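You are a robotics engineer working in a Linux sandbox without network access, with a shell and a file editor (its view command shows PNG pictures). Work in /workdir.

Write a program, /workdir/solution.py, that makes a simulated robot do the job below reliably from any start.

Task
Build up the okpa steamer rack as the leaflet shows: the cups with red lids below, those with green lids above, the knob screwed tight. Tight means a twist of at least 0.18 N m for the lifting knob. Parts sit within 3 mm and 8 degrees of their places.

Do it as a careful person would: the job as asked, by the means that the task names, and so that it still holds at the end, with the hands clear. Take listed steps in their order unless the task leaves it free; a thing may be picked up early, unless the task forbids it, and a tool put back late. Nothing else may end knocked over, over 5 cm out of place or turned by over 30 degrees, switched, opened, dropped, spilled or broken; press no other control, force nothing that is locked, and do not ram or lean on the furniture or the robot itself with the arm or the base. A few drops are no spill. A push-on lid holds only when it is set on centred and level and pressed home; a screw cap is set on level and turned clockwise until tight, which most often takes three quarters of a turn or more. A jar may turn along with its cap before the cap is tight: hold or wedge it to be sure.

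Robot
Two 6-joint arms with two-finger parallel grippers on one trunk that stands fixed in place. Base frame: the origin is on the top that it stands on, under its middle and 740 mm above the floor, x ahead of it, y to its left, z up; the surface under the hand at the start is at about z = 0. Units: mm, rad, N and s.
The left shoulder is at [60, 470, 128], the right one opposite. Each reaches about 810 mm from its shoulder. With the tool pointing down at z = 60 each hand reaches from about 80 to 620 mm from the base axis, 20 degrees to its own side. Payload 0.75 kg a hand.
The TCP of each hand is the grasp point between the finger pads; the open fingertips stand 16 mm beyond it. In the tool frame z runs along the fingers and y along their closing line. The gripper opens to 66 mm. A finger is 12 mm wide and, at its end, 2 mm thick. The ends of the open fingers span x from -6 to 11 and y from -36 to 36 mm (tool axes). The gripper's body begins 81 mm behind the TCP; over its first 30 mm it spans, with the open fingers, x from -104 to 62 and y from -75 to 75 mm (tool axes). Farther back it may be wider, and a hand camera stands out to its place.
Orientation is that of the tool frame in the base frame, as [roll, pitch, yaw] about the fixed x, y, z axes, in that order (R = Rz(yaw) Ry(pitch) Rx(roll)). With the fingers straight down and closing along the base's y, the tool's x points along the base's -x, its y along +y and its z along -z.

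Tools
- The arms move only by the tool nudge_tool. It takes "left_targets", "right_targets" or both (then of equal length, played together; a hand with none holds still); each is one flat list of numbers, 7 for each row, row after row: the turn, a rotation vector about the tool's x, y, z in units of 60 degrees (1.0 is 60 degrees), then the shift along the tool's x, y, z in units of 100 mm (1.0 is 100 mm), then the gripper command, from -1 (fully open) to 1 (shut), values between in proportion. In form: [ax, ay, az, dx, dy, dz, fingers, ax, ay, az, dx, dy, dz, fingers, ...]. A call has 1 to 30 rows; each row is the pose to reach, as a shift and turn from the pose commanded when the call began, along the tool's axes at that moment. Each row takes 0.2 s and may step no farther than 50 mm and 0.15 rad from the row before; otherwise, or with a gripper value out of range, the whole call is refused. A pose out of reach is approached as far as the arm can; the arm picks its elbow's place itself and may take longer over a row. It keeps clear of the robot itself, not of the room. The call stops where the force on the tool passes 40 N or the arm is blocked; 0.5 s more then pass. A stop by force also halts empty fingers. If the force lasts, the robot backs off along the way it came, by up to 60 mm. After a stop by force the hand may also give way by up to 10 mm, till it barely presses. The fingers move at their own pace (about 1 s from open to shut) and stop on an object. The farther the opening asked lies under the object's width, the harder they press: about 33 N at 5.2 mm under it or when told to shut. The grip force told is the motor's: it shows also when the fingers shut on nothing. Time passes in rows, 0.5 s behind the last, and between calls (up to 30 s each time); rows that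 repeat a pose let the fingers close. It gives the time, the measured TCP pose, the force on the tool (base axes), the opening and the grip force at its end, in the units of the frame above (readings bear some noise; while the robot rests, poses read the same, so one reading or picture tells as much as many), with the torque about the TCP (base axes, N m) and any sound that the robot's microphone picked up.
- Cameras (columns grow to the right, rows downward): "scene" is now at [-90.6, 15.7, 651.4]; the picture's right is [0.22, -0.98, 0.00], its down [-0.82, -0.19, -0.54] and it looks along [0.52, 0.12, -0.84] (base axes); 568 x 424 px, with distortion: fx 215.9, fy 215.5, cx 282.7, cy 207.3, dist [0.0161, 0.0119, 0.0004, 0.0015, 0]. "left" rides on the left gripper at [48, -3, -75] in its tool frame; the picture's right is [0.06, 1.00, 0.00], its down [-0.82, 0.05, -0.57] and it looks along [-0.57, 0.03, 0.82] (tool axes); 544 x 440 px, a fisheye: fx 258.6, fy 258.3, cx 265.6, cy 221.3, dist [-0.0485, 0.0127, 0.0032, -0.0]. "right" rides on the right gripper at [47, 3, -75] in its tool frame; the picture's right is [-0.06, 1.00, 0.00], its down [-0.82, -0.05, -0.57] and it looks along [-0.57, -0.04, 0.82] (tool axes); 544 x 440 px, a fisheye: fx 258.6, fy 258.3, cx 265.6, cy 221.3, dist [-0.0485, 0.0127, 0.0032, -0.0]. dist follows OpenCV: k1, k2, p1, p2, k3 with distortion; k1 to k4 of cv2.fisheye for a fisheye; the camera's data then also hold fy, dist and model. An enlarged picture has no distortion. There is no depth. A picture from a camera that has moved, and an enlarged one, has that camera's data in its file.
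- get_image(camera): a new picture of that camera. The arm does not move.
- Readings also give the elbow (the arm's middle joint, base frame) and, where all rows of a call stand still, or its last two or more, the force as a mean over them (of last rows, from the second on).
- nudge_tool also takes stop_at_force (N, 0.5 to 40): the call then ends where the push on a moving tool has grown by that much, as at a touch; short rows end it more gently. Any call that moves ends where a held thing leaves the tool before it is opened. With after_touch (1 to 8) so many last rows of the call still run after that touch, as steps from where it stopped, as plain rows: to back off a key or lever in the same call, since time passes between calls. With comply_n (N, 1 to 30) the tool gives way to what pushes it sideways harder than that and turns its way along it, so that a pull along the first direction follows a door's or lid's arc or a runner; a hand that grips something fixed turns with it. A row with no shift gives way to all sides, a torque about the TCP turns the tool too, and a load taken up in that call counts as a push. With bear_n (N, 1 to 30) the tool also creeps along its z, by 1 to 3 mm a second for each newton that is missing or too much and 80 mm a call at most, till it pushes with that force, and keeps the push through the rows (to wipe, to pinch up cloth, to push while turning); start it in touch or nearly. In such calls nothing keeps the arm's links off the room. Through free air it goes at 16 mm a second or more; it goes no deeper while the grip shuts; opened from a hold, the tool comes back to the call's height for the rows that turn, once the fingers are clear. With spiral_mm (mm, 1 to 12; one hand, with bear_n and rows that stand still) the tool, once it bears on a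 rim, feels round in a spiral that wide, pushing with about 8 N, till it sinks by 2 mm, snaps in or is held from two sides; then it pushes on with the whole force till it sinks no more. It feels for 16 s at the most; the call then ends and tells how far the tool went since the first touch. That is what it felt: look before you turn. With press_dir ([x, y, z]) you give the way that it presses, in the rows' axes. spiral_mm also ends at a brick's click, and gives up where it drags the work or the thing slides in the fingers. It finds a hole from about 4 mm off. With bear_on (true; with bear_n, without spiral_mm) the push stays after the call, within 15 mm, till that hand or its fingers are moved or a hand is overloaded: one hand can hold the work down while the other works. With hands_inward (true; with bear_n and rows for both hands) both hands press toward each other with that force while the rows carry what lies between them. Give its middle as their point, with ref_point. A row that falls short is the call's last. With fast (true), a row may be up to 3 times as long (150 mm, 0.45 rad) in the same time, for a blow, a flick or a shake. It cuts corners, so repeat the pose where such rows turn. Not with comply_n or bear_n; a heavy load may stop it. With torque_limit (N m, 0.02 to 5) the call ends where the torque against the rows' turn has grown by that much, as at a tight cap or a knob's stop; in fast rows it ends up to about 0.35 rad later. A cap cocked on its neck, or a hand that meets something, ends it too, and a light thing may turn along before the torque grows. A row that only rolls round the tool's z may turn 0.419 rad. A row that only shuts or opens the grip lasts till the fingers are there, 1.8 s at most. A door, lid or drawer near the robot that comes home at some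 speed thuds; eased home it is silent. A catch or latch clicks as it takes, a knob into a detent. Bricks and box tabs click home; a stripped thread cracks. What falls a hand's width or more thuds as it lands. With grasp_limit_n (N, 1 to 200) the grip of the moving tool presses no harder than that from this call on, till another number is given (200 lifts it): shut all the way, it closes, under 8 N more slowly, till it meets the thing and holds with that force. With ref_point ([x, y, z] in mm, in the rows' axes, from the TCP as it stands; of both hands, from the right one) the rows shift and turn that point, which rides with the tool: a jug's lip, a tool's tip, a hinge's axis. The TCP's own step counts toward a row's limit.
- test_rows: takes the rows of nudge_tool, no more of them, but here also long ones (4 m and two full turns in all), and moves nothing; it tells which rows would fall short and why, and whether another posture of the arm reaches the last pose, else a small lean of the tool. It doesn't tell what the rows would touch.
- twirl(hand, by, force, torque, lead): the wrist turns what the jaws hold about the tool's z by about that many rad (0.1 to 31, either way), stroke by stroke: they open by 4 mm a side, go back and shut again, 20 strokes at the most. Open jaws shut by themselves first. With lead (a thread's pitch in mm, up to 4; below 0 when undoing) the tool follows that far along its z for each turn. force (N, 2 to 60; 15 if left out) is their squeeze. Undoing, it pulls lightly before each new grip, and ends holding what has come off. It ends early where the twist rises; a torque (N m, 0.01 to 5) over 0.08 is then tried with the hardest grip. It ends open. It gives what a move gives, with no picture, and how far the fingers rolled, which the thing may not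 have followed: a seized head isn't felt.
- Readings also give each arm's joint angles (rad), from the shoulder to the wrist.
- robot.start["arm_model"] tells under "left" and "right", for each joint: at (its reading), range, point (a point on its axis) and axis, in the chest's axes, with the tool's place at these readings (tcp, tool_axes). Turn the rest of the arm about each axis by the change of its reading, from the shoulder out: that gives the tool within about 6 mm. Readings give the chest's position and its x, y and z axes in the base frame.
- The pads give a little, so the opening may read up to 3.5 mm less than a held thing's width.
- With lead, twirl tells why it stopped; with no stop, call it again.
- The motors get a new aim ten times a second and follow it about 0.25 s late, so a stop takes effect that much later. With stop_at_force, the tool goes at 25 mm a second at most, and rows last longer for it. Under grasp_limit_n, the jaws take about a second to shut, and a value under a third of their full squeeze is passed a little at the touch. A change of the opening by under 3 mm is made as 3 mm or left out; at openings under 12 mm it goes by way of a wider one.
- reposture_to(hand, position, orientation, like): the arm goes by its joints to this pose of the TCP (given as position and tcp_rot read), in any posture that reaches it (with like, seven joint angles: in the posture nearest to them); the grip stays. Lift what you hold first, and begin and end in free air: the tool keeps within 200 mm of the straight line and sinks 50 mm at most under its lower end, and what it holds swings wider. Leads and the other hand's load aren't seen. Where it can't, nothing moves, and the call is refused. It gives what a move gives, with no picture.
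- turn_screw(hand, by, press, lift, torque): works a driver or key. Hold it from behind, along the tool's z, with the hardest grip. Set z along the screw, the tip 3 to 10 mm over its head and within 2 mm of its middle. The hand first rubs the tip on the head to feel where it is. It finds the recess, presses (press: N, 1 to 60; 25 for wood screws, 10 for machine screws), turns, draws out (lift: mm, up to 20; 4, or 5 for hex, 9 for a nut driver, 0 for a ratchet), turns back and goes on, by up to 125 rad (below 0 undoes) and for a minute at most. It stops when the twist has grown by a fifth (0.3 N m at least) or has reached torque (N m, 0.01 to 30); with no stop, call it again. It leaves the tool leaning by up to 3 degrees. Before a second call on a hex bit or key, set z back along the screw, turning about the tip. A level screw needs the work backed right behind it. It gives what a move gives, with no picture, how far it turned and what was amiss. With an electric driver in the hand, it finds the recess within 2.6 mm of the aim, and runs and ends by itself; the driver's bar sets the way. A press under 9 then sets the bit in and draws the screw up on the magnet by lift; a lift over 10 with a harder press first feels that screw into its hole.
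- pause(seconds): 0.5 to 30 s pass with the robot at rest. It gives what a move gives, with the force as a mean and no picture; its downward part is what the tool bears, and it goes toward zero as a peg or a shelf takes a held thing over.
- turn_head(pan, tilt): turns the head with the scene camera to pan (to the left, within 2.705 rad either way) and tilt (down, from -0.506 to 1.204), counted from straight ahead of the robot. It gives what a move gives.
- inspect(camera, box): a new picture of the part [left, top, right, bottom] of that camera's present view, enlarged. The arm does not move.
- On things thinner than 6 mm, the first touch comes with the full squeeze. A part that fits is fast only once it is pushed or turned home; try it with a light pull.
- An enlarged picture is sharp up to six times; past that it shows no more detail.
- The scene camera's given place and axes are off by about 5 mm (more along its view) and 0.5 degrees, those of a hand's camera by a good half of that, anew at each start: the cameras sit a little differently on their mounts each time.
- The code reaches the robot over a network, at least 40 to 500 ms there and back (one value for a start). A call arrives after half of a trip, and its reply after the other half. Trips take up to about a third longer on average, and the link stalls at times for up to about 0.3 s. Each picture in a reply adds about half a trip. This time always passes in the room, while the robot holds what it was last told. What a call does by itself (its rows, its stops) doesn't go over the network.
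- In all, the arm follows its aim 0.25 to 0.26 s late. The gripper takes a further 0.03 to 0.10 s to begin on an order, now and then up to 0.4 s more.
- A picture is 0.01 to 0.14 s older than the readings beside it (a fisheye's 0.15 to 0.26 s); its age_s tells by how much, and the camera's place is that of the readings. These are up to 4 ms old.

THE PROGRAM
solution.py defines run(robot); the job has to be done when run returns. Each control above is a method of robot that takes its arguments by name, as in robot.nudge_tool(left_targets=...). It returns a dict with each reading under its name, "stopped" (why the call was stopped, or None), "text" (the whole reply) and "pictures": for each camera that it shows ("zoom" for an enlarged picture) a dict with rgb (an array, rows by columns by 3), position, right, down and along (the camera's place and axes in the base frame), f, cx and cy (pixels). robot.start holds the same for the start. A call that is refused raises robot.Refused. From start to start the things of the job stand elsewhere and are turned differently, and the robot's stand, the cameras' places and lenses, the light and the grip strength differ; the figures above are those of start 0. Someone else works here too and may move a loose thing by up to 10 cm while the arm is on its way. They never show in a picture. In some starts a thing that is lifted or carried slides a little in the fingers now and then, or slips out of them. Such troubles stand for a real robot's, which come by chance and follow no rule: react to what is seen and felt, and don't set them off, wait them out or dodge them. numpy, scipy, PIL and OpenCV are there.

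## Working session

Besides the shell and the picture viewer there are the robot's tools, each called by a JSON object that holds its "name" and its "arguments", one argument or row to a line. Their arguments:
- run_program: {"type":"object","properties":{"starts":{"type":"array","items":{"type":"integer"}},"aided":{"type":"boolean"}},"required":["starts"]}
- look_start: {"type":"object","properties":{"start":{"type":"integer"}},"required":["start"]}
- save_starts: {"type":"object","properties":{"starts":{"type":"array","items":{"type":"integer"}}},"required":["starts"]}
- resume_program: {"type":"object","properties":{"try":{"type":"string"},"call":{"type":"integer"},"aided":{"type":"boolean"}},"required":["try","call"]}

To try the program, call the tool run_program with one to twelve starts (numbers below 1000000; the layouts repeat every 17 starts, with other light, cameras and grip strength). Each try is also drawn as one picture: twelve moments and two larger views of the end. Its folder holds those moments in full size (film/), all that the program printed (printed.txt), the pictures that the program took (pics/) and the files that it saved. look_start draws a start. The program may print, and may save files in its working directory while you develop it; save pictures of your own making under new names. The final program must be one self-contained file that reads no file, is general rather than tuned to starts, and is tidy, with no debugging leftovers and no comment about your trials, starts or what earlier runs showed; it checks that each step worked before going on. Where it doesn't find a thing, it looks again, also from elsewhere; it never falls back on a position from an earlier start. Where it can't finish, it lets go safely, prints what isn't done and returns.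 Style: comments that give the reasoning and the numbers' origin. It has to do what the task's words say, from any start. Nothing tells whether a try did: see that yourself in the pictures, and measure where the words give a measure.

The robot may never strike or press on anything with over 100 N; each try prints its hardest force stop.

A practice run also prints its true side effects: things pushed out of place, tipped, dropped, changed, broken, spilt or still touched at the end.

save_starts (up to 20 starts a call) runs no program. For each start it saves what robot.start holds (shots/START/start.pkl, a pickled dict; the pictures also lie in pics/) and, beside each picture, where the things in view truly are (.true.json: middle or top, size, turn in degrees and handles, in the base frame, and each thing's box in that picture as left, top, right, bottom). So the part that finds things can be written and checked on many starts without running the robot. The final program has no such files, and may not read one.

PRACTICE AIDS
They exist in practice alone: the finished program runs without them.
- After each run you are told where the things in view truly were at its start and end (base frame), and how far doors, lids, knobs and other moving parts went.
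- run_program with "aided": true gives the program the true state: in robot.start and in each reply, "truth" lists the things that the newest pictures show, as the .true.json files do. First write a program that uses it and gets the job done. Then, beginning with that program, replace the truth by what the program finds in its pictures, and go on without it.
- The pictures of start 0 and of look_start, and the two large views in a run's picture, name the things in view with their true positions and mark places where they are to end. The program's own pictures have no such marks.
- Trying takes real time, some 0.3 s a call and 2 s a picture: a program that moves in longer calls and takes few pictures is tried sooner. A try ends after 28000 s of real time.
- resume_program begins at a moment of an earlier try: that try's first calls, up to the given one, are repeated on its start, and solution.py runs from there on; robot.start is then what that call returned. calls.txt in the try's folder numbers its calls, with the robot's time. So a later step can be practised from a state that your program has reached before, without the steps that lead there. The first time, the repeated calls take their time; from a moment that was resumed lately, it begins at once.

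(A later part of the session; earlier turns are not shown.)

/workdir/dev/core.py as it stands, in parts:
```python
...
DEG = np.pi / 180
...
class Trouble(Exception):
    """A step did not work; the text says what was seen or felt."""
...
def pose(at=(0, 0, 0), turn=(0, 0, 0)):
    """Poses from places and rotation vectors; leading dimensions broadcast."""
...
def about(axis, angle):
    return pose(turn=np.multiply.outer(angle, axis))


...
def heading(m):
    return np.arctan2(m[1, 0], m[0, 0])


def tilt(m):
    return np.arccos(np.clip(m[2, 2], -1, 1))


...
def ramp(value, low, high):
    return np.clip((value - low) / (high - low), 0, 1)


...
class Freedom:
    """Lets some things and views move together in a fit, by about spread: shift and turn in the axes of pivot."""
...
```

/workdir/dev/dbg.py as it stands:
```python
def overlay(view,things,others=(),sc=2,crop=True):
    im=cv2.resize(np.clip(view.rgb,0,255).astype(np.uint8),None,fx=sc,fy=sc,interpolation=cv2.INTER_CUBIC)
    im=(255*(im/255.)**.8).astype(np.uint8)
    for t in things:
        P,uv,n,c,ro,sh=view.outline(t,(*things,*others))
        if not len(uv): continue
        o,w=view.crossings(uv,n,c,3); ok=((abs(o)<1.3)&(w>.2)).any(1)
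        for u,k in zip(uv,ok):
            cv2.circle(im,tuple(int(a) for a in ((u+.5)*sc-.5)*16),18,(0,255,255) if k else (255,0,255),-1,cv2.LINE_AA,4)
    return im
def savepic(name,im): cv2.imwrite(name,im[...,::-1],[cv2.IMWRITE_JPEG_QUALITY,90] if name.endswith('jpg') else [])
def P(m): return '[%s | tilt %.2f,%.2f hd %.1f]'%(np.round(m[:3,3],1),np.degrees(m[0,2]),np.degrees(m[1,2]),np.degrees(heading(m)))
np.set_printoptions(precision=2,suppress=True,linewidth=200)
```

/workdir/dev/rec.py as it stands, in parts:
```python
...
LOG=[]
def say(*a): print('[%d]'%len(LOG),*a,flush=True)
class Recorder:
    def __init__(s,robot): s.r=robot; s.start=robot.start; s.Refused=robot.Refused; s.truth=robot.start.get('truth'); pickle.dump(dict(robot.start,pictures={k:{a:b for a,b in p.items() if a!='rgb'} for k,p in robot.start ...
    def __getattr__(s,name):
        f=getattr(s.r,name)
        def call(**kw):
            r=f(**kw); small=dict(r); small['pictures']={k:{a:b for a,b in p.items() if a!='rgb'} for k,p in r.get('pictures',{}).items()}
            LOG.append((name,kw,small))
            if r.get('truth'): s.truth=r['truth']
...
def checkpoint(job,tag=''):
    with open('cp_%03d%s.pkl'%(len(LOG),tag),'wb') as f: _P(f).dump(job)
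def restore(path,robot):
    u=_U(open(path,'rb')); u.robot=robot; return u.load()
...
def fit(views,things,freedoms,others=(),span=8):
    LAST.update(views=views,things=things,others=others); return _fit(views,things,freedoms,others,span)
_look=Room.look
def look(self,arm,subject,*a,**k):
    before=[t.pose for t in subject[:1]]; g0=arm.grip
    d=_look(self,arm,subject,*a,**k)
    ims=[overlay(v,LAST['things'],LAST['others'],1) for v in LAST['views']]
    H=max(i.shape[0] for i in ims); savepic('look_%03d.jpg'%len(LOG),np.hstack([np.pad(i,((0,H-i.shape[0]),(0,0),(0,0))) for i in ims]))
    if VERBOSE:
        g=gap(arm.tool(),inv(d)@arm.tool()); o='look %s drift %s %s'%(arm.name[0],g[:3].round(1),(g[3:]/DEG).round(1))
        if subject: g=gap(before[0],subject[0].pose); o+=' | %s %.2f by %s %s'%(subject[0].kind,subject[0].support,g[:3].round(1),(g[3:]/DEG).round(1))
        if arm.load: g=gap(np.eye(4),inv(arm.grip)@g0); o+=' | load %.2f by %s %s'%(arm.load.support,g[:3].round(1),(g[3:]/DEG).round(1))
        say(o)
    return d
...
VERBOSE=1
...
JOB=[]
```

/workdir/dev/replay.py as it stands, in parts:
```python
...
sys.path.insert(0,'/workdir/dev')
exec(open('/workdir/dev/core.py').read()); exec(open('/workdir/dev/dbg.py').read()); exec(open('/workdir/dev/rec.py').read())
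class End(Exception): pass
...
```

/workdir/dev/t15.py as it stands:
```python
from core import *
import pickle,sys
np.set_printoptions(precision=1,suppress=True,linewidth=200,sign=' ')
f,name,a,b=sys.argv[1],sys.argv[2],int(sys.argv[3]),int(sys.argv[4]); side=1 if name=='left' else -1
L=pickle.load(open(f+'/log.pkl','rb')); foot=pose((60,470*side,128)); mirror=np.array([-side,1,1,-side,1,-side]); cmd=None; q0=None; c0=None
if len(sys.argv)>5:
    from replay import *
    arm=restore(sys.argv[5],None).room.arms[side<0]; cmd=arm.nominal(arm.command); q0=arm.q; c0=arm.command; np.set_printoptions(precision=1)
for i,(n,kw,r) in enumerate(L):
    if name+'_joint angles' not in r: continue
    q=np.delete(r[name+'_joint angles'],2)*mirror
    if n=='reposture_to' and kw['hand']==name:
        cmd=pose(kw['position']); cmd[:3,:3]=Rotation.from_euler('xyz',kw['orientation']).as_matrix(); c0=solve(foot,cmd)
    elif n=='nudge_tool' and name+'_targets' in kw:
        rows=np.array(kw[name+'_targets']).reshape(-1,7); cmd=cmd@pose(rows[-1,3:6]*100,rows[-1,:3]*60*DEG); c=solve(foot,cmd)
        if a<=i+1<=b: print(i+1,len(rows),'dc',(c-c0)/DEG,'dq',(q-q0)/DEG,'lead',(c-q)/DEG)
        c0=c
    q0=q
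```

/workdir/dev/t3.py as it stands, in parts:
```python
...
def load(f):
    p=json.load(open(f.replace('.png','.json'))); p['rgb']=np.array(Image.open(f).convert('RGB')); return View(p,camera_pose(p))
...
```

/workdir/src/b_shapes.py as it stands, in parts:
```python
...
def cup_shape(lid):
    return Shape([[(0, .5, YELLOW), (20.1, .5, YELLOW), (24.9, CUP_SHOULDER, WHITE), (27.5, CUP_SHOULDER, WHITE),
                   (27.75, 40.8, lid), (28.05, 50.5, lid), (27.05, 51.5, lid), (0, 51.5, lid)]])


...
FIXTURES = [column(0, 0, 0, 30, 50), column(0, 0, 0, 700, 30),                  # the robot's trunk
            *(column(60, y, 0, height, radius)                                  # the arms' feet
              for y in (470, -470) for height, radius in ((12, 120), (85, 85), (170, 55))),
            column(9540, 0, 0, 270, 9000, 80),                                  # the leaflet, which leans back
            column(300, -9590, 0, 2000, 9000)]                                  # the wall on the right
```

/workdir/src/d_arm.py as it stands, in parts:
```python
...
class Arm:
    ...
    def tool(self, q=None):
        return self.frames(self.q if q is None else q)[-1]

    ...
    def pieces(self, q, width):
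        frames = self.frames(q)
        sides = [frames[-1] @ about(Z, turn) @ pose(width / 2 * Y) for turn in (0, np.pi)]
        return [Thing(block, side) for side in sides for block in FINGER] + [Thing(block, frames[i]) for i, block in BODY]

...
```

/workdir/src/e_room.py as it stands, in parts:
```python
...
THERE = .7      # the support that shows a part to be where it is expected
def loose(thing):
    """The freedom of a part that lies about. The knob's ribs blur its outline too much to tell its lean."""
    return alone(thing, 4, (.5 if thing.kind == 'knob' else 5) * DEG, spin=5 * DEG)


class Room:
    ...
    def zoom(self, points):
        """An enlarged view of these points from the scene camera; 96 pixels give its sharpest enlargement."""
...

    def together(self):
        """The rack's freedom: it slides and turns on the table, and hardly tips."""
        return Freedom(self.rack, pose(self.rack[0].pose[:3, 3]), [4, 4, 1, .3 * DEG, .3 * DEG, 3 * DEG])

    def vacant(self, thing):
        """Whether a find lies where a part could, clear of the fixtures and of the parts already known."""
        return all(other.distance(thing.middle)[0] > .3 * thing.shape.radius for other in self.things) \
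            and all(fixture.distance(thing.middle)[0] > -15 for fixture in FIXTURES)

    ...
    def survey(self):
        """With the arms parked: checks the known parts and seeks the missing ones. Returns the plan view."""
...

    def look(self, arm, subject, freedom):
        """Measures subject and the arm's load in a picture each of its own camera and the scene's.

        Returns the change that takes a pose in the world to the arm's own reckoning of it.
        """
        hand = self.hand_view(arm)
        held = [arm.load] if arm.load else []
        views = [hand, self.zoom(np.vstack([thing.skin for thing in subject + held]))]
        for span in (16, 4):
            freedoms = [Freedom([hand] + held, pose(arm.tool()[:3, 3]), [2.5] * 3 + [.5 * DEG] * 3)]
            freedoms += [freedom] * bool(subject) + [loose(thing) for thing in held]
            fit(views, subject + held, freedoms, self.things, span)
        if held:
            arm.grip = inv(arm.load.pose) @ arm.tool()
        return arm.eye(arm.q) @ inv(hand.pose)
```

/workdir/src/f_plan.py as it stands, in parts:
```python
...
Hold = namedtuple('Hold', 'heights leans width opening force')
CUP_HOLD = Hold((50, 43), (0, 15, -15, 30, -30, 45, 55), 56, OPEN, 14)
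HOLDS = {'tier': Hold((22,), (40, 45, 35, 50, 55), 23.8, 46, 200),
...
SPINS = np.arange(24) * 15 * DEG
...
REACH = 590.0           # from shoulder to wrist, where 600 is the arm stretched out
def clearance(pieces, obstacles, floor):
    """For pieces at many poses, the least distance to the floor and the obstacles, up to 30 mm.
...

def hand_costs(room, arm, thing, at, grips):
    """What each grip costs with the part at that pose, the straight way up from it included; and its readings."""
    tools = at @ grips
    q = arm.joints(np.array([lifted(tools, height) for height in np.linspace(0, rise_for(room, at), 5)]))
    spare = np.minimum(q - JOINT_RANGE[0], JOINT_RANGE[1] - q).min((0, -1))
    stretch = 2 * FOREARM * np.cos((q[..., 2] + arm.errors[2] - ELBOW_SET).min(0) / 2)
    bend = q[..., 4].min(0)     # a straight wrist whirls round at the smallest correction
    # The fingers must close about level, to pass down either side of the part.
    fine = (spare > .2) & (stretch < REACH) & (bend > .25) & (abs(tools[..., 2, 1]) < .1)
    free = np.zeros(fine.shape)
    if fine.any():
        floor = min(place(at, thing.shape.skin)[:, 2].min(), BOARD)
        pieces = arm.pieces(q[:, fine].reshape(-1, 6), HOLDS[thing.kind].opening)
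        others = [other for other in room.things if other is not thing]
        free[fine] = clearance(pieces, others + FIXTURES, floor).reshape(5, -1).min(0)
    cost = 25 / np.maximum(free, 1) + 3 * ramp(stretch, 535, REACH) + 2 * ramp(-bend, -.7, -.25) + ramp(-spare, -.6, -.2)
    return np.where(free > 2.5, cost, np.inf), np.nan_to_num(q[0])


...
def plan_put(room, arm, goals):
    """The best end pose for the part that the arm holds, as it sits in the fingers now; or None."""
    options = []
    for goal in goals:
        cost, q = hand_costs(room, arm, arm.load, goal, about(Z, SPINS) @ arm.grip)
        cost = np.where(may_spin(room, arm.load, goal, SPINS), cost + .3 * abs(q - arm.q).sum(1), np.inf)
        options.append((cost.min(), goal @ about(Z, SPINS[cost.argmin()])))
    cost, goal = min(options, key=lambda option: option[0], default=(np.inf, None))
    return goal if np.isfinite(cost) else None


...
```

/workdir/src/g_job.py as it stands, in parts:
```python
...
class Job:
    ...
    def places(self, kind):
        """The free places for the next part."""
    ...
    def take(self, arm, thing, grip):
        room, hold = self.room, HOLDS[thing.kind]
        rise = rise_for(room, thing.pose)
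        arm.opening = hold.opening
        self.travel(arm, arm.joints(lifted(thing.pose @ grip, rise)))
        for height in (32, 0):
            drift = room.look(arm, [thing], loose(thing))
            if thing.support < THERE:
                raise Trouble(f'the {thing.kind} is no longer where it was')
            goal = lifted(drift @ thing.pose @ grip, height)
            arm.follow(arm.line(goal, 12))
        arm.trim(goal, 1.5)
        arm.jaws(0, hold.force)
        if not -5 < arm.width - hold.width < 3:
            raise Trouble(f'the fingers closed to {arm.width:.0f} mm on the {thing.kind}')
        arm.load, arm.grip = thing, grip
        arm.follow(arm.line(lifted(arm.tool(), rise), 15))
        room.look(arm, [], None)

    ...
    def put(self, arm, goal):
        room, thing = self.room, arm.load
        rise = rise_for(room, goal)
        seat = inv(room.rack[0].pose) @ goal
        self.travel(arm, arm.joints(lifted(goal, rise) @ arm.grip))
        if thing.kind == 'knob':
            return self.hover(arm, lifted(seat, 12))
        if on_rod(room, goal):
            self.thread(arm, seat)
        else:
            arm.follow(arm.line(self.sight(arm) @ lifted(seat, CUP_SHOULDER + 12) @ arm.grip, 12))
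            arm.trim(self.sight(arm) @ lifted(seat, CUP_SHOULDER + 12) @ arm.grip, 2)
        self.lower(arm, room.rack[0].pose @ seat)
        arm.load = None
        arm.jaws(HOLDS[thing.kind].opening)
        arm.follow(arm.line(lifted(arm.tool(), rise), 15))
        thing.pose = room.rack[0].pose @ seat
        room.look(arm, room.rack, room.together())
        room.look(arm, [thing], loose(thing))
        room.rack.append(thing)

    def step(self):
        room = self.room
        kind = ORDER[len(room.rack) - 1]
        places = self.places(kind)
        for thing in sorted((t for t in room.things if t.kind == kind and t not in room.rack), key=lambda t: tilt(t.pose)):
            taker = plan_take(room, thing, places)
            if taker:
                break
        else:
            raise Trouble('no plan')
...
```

View /workdir/pics/m.jpg

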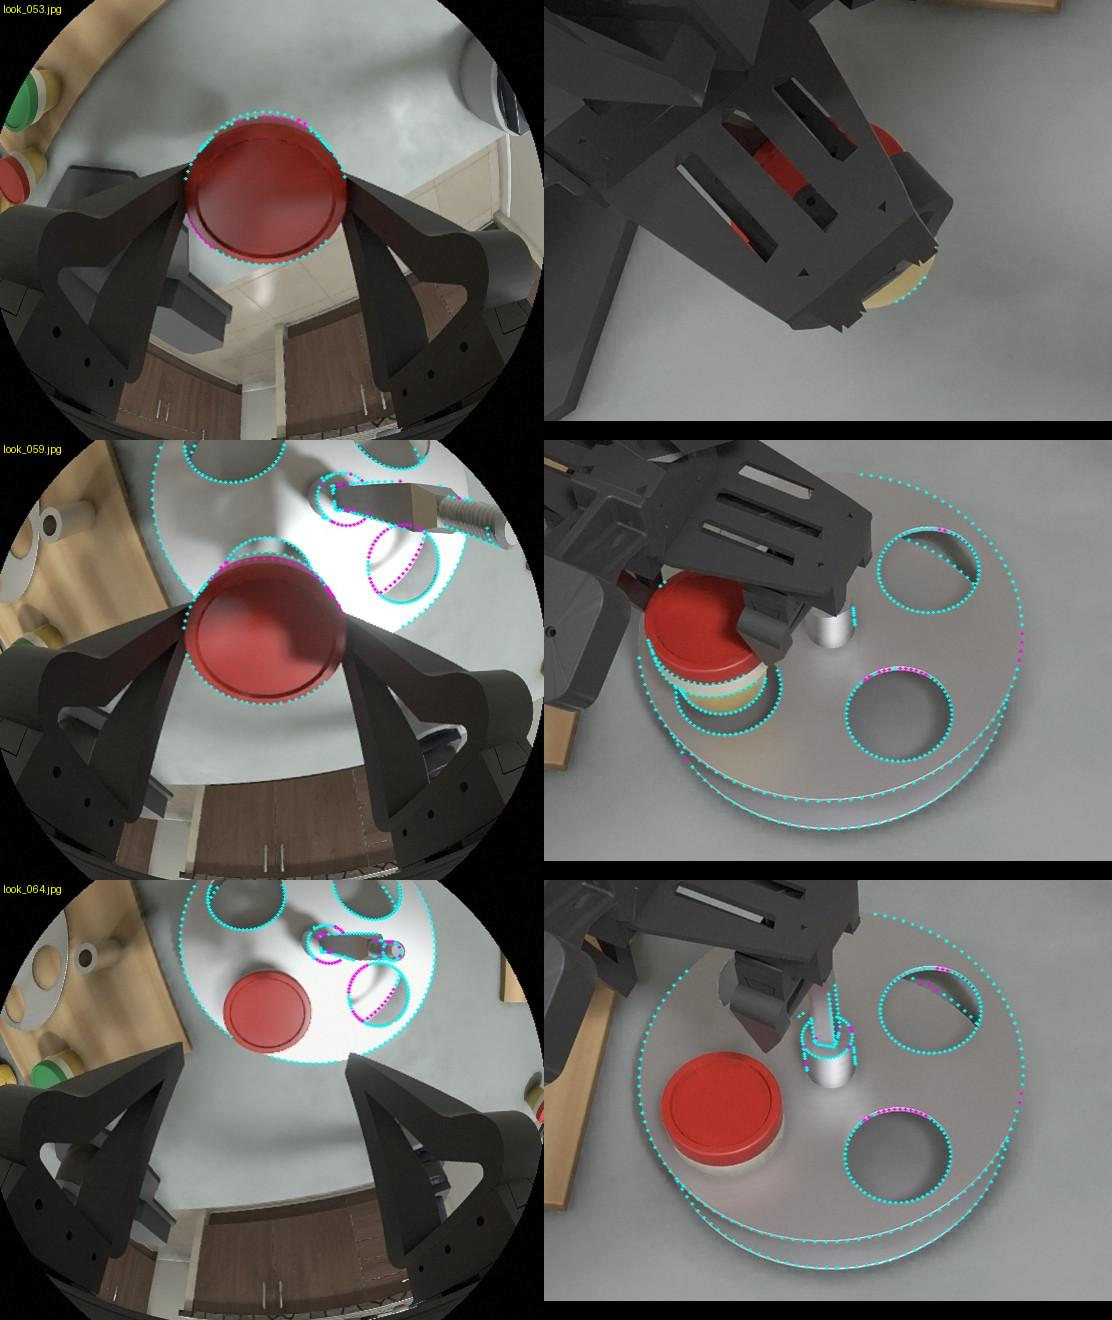

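```bash
cd /workdir && python3 - <<'E'
p='src/e_room.py'; s=open(p).read()
a=s.index("    def together("); b=s.index("    def vacant(")
s=s[:a]+'''    def together(self, *added):
        """The rack's freedom: it slides and turns on the table. It is set level anew, so that errors don't add up."""
        stand = self.rack[0].pose
        flat = pose((*stand[:2, 3], 0), heading(stand) * Z)
        for thing in (*self.rack, *added):
            thing.pose = flat @ inv(stand) @ thing.pose
        return Freedom([*self.rack, *added], flat, [4, 4, .7, .15 * DEG, .15 * DEG, 3 * DEG])

'''+s[b:]
s=s.replace("def look(self, arm, subject, freedom):","def look(self, arm, subject=(), *freedoms):")
s=s.replace("""        held = [arm.load] if arm.load else []
        views = [hand, self.zoom(np.vstack([thing.skin for thing in subject + held]))]
        for span in (16, 4):
            freedoms = [Freedom([hand] + held, pose(arm.tool()[:3, 3]), [2.5] * 3 + [.5 * DEG] * 3)]
            freedoms += [freedom] * bool(subject) + [loose(thing) for thing in held]
            fit(views, subject + held, freedoms, self.things, span)
""","""        held = [arm.load] if arm.load else []
        things = [*subject, *held]
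        views = [hand, self.zoom(np.vstack([thing.skin for thing in things]))]
        carried = Freedom([hand, *held], pose(arm.tool()[:3, 3]), [2] * 3 + [.4 * DEG] * 3)
        for span in (16, 4):
            fit(views, things, [carried, *freedoms, *map(loose, held)], self.things, span)
""")
open(p,'w').write(s)

p='src/b_shapes.py'; s=open(p).read()
s=s.replace("(27.05, 51.5, lid), (0, 51.5, lid)]])","(27.05, 51.5, lid), (0, 51.5, lid)]], rough=.2)")
open(p,'w').write(s)

p='src/f_plan.py'; s=open(p).read()
s=s.replace("Hold((50, 43)","Hold((52, 44)")
s=s.replace("def hand_costs(room, arm, thing, at, grips):","def hand_costs(room, arm, thing, at, grips, least=3):")
s=s.replace('''    free = np.zeros(fine.shape)
''','''    fingers, body = np.full((2, *fine.shape), -np.inf)
''')
s=s.replace('''        others = [other for other in room.things if other is not thing]
        free[fine] = clearance(pieces, others + FIXTURES, floor).reshape(5, -1).min(0)
    cost = 25 / np.maximum(free, 1) + 3 * ramp(stretch, 535, REACH) + 2 * ramp(-bend, -.7, -.25) + ramp(-spare, -.6, -.2)
    return np.where(free > 2.5, cost, np.inf), np.nan_to_num(q[0])''','''        others = [other for other in room.things if other is not thing] + FIXTURES
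        fingers[fine], body[fine] = (clearance(some, others, floor).reshape(5, -1).min(0) for some in (pieces[:4], pieces[4:]))
    cost = (25 * np.exp(-fingers / 3) + 12 * np.exp(-body / 6)
            + 3 * ramp(stretch, 535, REACH) + 2 * ramp(-bend, -.7, -.25) + ramp(-spare, -.6, -.2))
    return np.where(np.minimum(fingers, body) > least, cost, np.inf), np.nan_to_num(q[0])''')
s=s.replace("about(Z, SPINS) @ arm.grip)\n","about(Z, SPINS) @ arm.grip, least=.1)\n")
open(p,'w').write(s)

p='src/g_job.py'; s=open(p).read()
s=s.replace("room.look(arm, [], None)","room.look(arm)")
s=s.replace('''        thing.pose = room.rack[0].pose @ seat
        room.look(arm, room.rack, room.together())
        room.look(arm, [thing], loose(thing))
        room.rack.append(thing)
''','''        thing.pose = room.rack[0].pose @ seat
        room.look(arm, [*room.rack, thing], room.together(thing), loose(thing))
        self.accept(thing)

    def accept(self, thing):
        """Counts a part to the rack if it was seen to sit in one of its places."""
        for goal in self.places(thing.kind):
            off = inv(goal) @ thing.pose
            if thing.support > THERE and norm(off[:2, 3]) < 4 and abs(off[2, 3]) < 2.5 and tilt(off) < 6 * DEG:
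                thing.pose = goal @ about(Z, heading(off))      # the fit of the parts is closer than the measurement
                self.room.rack.append(thing)
                return
        raise Trouble(f'the {thing.kind} does not sit in its place')
''')
open(p,'w').write(s)
p='dev/rec.py'; s=open(p).read()
s=s.replace("def say(*a): print('[%d]'%len(LOG),*a,flush=True)","SAY=[]\ndef say(*a):\n    SAY.append('[%d] '%len(LOG)+' '.join(map(str,a)))\n    if 'End' in globals(): print(SAY[-1])\ndef finish():\n    pickle.dump(LOG,open('log.pkl','wb')); open('say.txt','w').write('\\n'.join(SAY)+'\\n')")
s=s.replace("def look(self,arm,subject,*a,**k):","def look(self,arm,subject=(),*a,**k):")
s+='''_accept=Job.accept
def accept(self,thing):
    off=min((inv(g)@thing.pose for g in self.places(thing.kind)),key=lambda m:norm(m[:3,3])); say('ACCEPT?',thing.kind,'%.2f'%thing.support,P(off))
    return _accept(self,thing)
Job.accept=accept
'''
open(p,'w').write(s)
E
cat > dev/x5.py <<'E'
def run(robot):
    global VERBOSE
    rec=Recorder(robot); job=restore('/workdir/runs/009_start46/cp_061.pkl',rec); JOB.append(job)
    try:
        job.room.survey()
        for k in range(12):
            job.step(); checkpoint(job)
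    except Trouble as e: say('TROUBLE',e); print(e)
    finally: finish()
E
python3 dev/build.py dev/dbg.py dev/rec.py dev/x5.py
```

```text
(no output)
```

{"name": "resume_program", "arguments": {
  "try": "009_start46",
  "call": 61,
  "aided": true
}}

```text
start 46: the program ran to its end; ended at 210 s after 93 calls; force stops 0; side effects: none; picture: runs/012_start46/film.png
truly, at the start (base frame, mm): steamer stand middle [271.0, 97.0, 80.0], turned 176.0 degrees; steamer tier middle [396.0, 396.0, 24.0], turned 93.0 degrees; red okpa cup middle [204.0, 465.0, 35.0], turned 103.0 degrees; red okpa cup middle [20.0, -296.0, 26.0], turned 34.0 degrees; red okpa cup middle [66.0, 237.0, 26.0], turned 124.0 degrees; red okpa cup middle [444.0, -90.0, 25.0], turned -176.0 degrees; steamer tier middle [485.0, -333.0, 24.0], turned 95.0 degrees; green okpa cup middle [261.0, -362.0, 35.0], turned 149.0 degrees; green okpa cup middle [238.0, 379.0, 35.0], turned 130.0 degrees; green okpa cup middle [258.0, -261.0, 35.0], turned -175.0 degrees; green okpa cup middle [482.0, -22.0, 26.0], turned -22.0 degrees; spacer sleeve middle [325.0, 266.0, 29.0], turned 6.0 degrees; lifting knob middle [499.0, 116.0, 14.0], turned 27.0 degrees; yellow t-shirt middle [300.0, 644.0, 35.0], its own corners (two of the hem, then the upper outer ends) [[295.0, 563.0, 2.0], [277.0, 639.0, 1.0], [398.0, 661.0, 1.0], [227.0, 583.0, 3.0]], the middle of its top edge [352.0, 736.0, 2.0], 17% lying open; left cup board middle [360.0, 365.0, 5.0], turned -90.0 degrees; right cup board middle [355.0, -281.0, 5.0], turned -91.0 degrees
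truly, at the end (base frame, mm): steamer stand middle [271.0, 97.0, 80.0], turned 176.0 degrees; steamer tier middle [396.0, 396.0, 24.0], turned 93.0 degrees; red okpa cup middle [204.0, 465.0, 35.0], turned 103.0 degrees; red okpa cup middle [20.0, -296.0, 26.0], turned 34.0 degrees; red okpa cup middle [233.0, 141.0, 43.0], turned 158.0 degrees; red okpa cup middle [444.0, -90.0, 25.0], turned -176.0 degrees; steamer tier middle [271.0, 97.0, 60.0], turned 176.0 degrees; green okpa cup middle [261.0, -362.0, 35.0], turned 149.0 degrees; green okpa cup middle [238.0, 379.0, 35.0], turned 130.0 degrees; green okpa cup middle [258.0, -261.0, 35.0], turned -175.0 degrees; green okpa cup middle [482.0, -22.0, 26.0], turned -22.0 degrees; spacer sleeve middle [325.0, 266.0, 29.0], turned 6.0 degrees; lifting knob middle [499.0, 116.0, 14.0], turned 27.0 degrees; left cup board middle [360.0, 365.0, 5.0], turned -90.0 degrees; yellow t-shirt middle [300.0, 644.0, 35.0], its own corners (two of the hem, then the upper outer ends) [[295.0, 563.0, 2.0], [277.0, 639.0, 1.0], [398.0, 661.0, 1.0], [227.0, 583.0, 3.0]], the middle of its top edge [352.0, 736.0, 2.0], 17% lying open; right cup board middle [355.0, -281.0, 5.0], turned -91.0 degrees
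the left arm stopped short: out of reach
```

```bash
cd /workdir; grep -v 'look' runs/012_start46/say.txt | cut -c1-170
```

```text
[31] dip 10 -> 8.5 [[  1.5  -1.2 166.8] | tilt -0.55,-2.74 hd 90.1] [-1.7, 0.3, 1.4]
[32] dip 10 -> 10.7 [[  1.8  -1.4 156.1] | tilt -0.53,-1.63 hd 90.1] [-0.7, -5.6, -0.9]
[33] dip 10 -> 11.9 [[  1.8  -0.9 144.1] | tilt -0.34,-0.44 hd 90.0] [-1.8, -10.9, -3.2]
[34] dip 10 -> 0.2 [[  2.3   0.1 143.9] | tilt -0.74,-0.33 hd 90.0] [-2.6, -11.9, 5.1]
[35] dip -30 -> -29.1 [[  1.9  -0.8 173. ] | tilt -0.81,-3.01 hd 90.2] [0.5, 2.5, -5.4]
[41] dip 10 -> 11.8 [[  1.5  -0.1 160.1] | tilt -0.09,-2.28 hd 91.6] [0.2, 0.6, 1.7]
[42] dip 10 -> 12.8 [[  1.9  -0.5 147.3] | tilt 0.09,-1.15 hd 91.3] [0.2, -3.3, -1.9]
[43] dip 10 -> 3.5 [[  1.7   0.3 143.8] | tilt -0.42,-0.45 hd 91.8] [-3.3, -6.4, 4.8]
[44] dip 10 -> -0.6 [[  2.2   0.8 144.3] | tilt -0.66,-0.65 hd 91.8] [-2.4, 0.1, 9.4]
[45] dip -29 -> -27.5 [[  1.2  -2.5 171.9] | tilt -0.33,-3.21 hd 91.8] [0.9, 4.3, -4.5]
[57] dip 10 -> 10.8 [[ -1.3  -1.1 152.3] | tilt 0.13,-1.34 hd 88.6] [-1.5, -4.9, -1.1]
[58] dip 10 -> 10.8 [[ -1.5  -0.8 141.4] | tilt 0.29,-0.24 hd 88.7] [-0.8, -5.9, -0.3]
[59] dip 10 -> 9.3 [[ -1.4  -0.2 132.2] | tilt 0.36,0.61 hd 88.7] [-0.2, -4.0, -1.0]
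[64] ACCEPT? tier 0.93 [[-0.9 -0.2  0.2] | tilt -0.17,-0.02 hd 89.7]
[88] ACCEPT? red cup 1.00 [[ 0.1 -1.1 -0.3] | tilt 0.23,0.29 hd 180.0]
[93] TROUBLE the left arm stopped short: out of reach
```

```bash
cd /workdir && sed -n '4,9p' runs/012_start46/say.txt | cut -c1-190; tail -4 runs/012_start46/say.txt | cut -c1-190; python3 dev/t15.py runs/012_start46 right 21 34 runs/009_start46/cp_061.pkl | sed 's/  */ /g'; python3 - <<'E'
import pickle,numpy as np
L=pickle.load(open('runs/012_start46/log.pkl','rb'))
print(L[-1][2]['text']); print([ (n) for n,_,_ in L[-6:]]); print(np.array(L[-1][1]['left_targets']).reshape(-1,7).round(2)); print(L[-4][2]['left_joint angles'],L[-4][2]['left_position'])
E
```

```text
[23] look r drift [ 1.2 -0.3 -0.4] [ 0.2 -0.3  0.1] | stand 0.91 by [0.7 0.2 0.3] [0.  0.1 0.8] | load 0.95 by [0.3 0.1 0.9] [ 0.1 -0.5  0.2]
[26] look r drift [-0.1 -0.4  0.3] [ 0.1 -0.2  0.2] | stand 0.86 by [-0.2 -0.   0.1] [-0.  -0.   0.5] | load 0.94 by [ 0.2  0.3 -1.3] [-0.2  0.2 -0.1]
[30] look r drift [ 0.7 -0.3  1.4] [ 0.2 -0.2  0.1] | stand 0.89 by [-0.1  0.   0.1] [ 0.   0.  -0.3] | load 0.95 by [-1.2 -0.  -0.1] [ 0.1 -0.1  0.1]
[31] dip 10 -> 8.5 [[  1.5  -1.2 166.8] | tilt -0.55,-2.74 hd 90.1] [-1.7, 0.3, 1.4]
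[32] dip 10 -> 10.7 [[  1.8  -1.4 156.1] | tilt -0.53,-1.63 hd 90.1] [-0.7, -5.6, -0.9]
[33] dip 10 -> 11.9 [[  1.8  -0.9 144.1] | tilt -0.34,-0.44 hd 90.0] [-1.8, -10.9, -3.2]
[88] look l drift [ 2.6 -3.3  2.2] [0.7 0.2 0.3] | stand 0.77 by [ 0.3 -0.7  0.5] [-0.  -0.6 -0.7]
[88] ACCEPT? red cup 1.00 [[ 0.1 -1.1 -0.3] | tilt 0.23,0.29 hd 180.0]
[92] look l drift [ 0.5 -0.7 -0. ] [-0.  -0.1  0. ] | red cup 0.92 by [-0.7 -1.1  1.2] [ 0.1 -0.1  0. ]
[93] TROUBLE the left arm stopped short: out of reach
21 18 dc [ 43.8 11.6 -33.1 5.4 -14.5 -43.3] dq [ 43.9 9.6 -33. 5.3 -13.9 -43.3] lead [-0.1 -0.6 -0.9 -0.3 -0.4 -0.1]
24 6 dc [-0.6 -4.7 6.9 -2.4 -5.3 5. ] dq [-0.5 -2.3 5.9 -2.1 -5.1 4.4] lead [-0.2 -3. 0.1 -0.6 -0.6 0.4]
27 3 dc [ 0. -0. 0. -0.3 0.1 -0.1] dq [ 0. -0.1 0.1 -0.2 0. 0. ] lead [-0.2 -2.9 0. -0.8 -0.6 0.3]
28 3 dc [-0. -0. 0. -0.4 -0.3 0.2] dq [-0.1 -0.1 0.3 -0.3 -0.7 0.4] lead [-0.1 -2.8 -0.3 -0.9 -0.2 0.1]
31 5 dc [ 0. 3.2 0. 0. -0. 0. ] dq [-0.1 0.8 0.2 -0.4 -0.1 0.2] lead [-0.1 -0.3 -0.5 -0.5 -0. -0.1]
32 5 dc [ 0. 0.8 0. 0. 0. -0. ] dq [ 0. 0.9 0.2 -0.1 0. 0.1] lead [-0.1 -0.5 -0.7 -0.4 -0. -0.2]
33 5 dc [ 0. 0.9 0. 0. -0. 0. ] dq [ 0. 1.2 -0.1 0.1 0.1 -0.1] lead [-0.1 -0.8 -0.6 -0.5 -0.2 -0.1]
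34 5 dc [ 0. 1.2 -0. -0. 0. 0. ] dq [ 0.1 0.3 -0.3 -0.4 0.1 0. ] lead [-0.1 0.2 -0.3 -0.1 -0.3 -0.1]
time_s: 209.7
left_position: [199.9, 470.9, 108.2]
left_tcp_rot: [3.107, 0.731, 1.199]
left_ft_force: [0.5, 2.2, 3.5]
left_ft_torque: [-0.16, 0.14, -0.02]
left_grip_width: 66.0
left_grip_force: 0.0
left_joint angles: [-0.613, -0.264, 0.0, 2.463, 0.41, 1.566, -2.679]
left_elbow: [43.1, 458.0, 432.9]
left hand out of reach, approached as far as the arm can: row 4 (row 4: the arm would meet the robot's body; short by 8.0 mm and 0.0 rad)
right_position: [330.5, -473.6, 265.5]
right_tcp_rot: [3.131, -0.001, 3.093]
right_ft_force: [1.5, 0.4, 1.1]
right_ft_torque: [-0.01, -0.06, 0.0]
right_grip_width: 45.9
right_grip_force: 0.1
right_joint angles: [-0.021, -0.284, 0.0, 1.747, 0.01, 1.682, 0.028]
right_elbow: [33.1, -469.1, 433.2]
left joints allow a turn about the tool's z of: [0.0, -2.269]
chest position: [-0.1, -0.0, 128.1]
chest axes: [[1.0, 0.0, 0.0], [0.0, 1.0, 0.0], [0.0, 0.0, 1.0]]
head pan, tilt: [0.105, 1.14]
['inspect', 'nudge_tool', 'nudge_tool', 'get_image', 'inspect', 'nudge_tool']
[[-0.    0.01  0.    0.08 -0.01  0.08 -1.  ]
 [ 0.    0.01  0.    0.15 -0.01  0.15 -1.  ]
 [ 0.01  0.01  0.01  0.22 -0.02  0.24 -1.  ]
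 [ 0.01  0.01  0.01  0.29 -0.02  0.31 -1.  ]
 [ 0.01  0.01  0.01  0.36 -0.03  0.39 -1.  ]
 [ 0.01  0.01  0.01  0.36 -0.03  0.39 -1.  ]
 [ 0.01  0.01  0.01  0.36 -0.03  0.39 -1.  ]]
[-0.614, -0.332, 0.0, 2.395, 0.417, 1.691, -2.621] [201.0, 471.0, 140.9]
```

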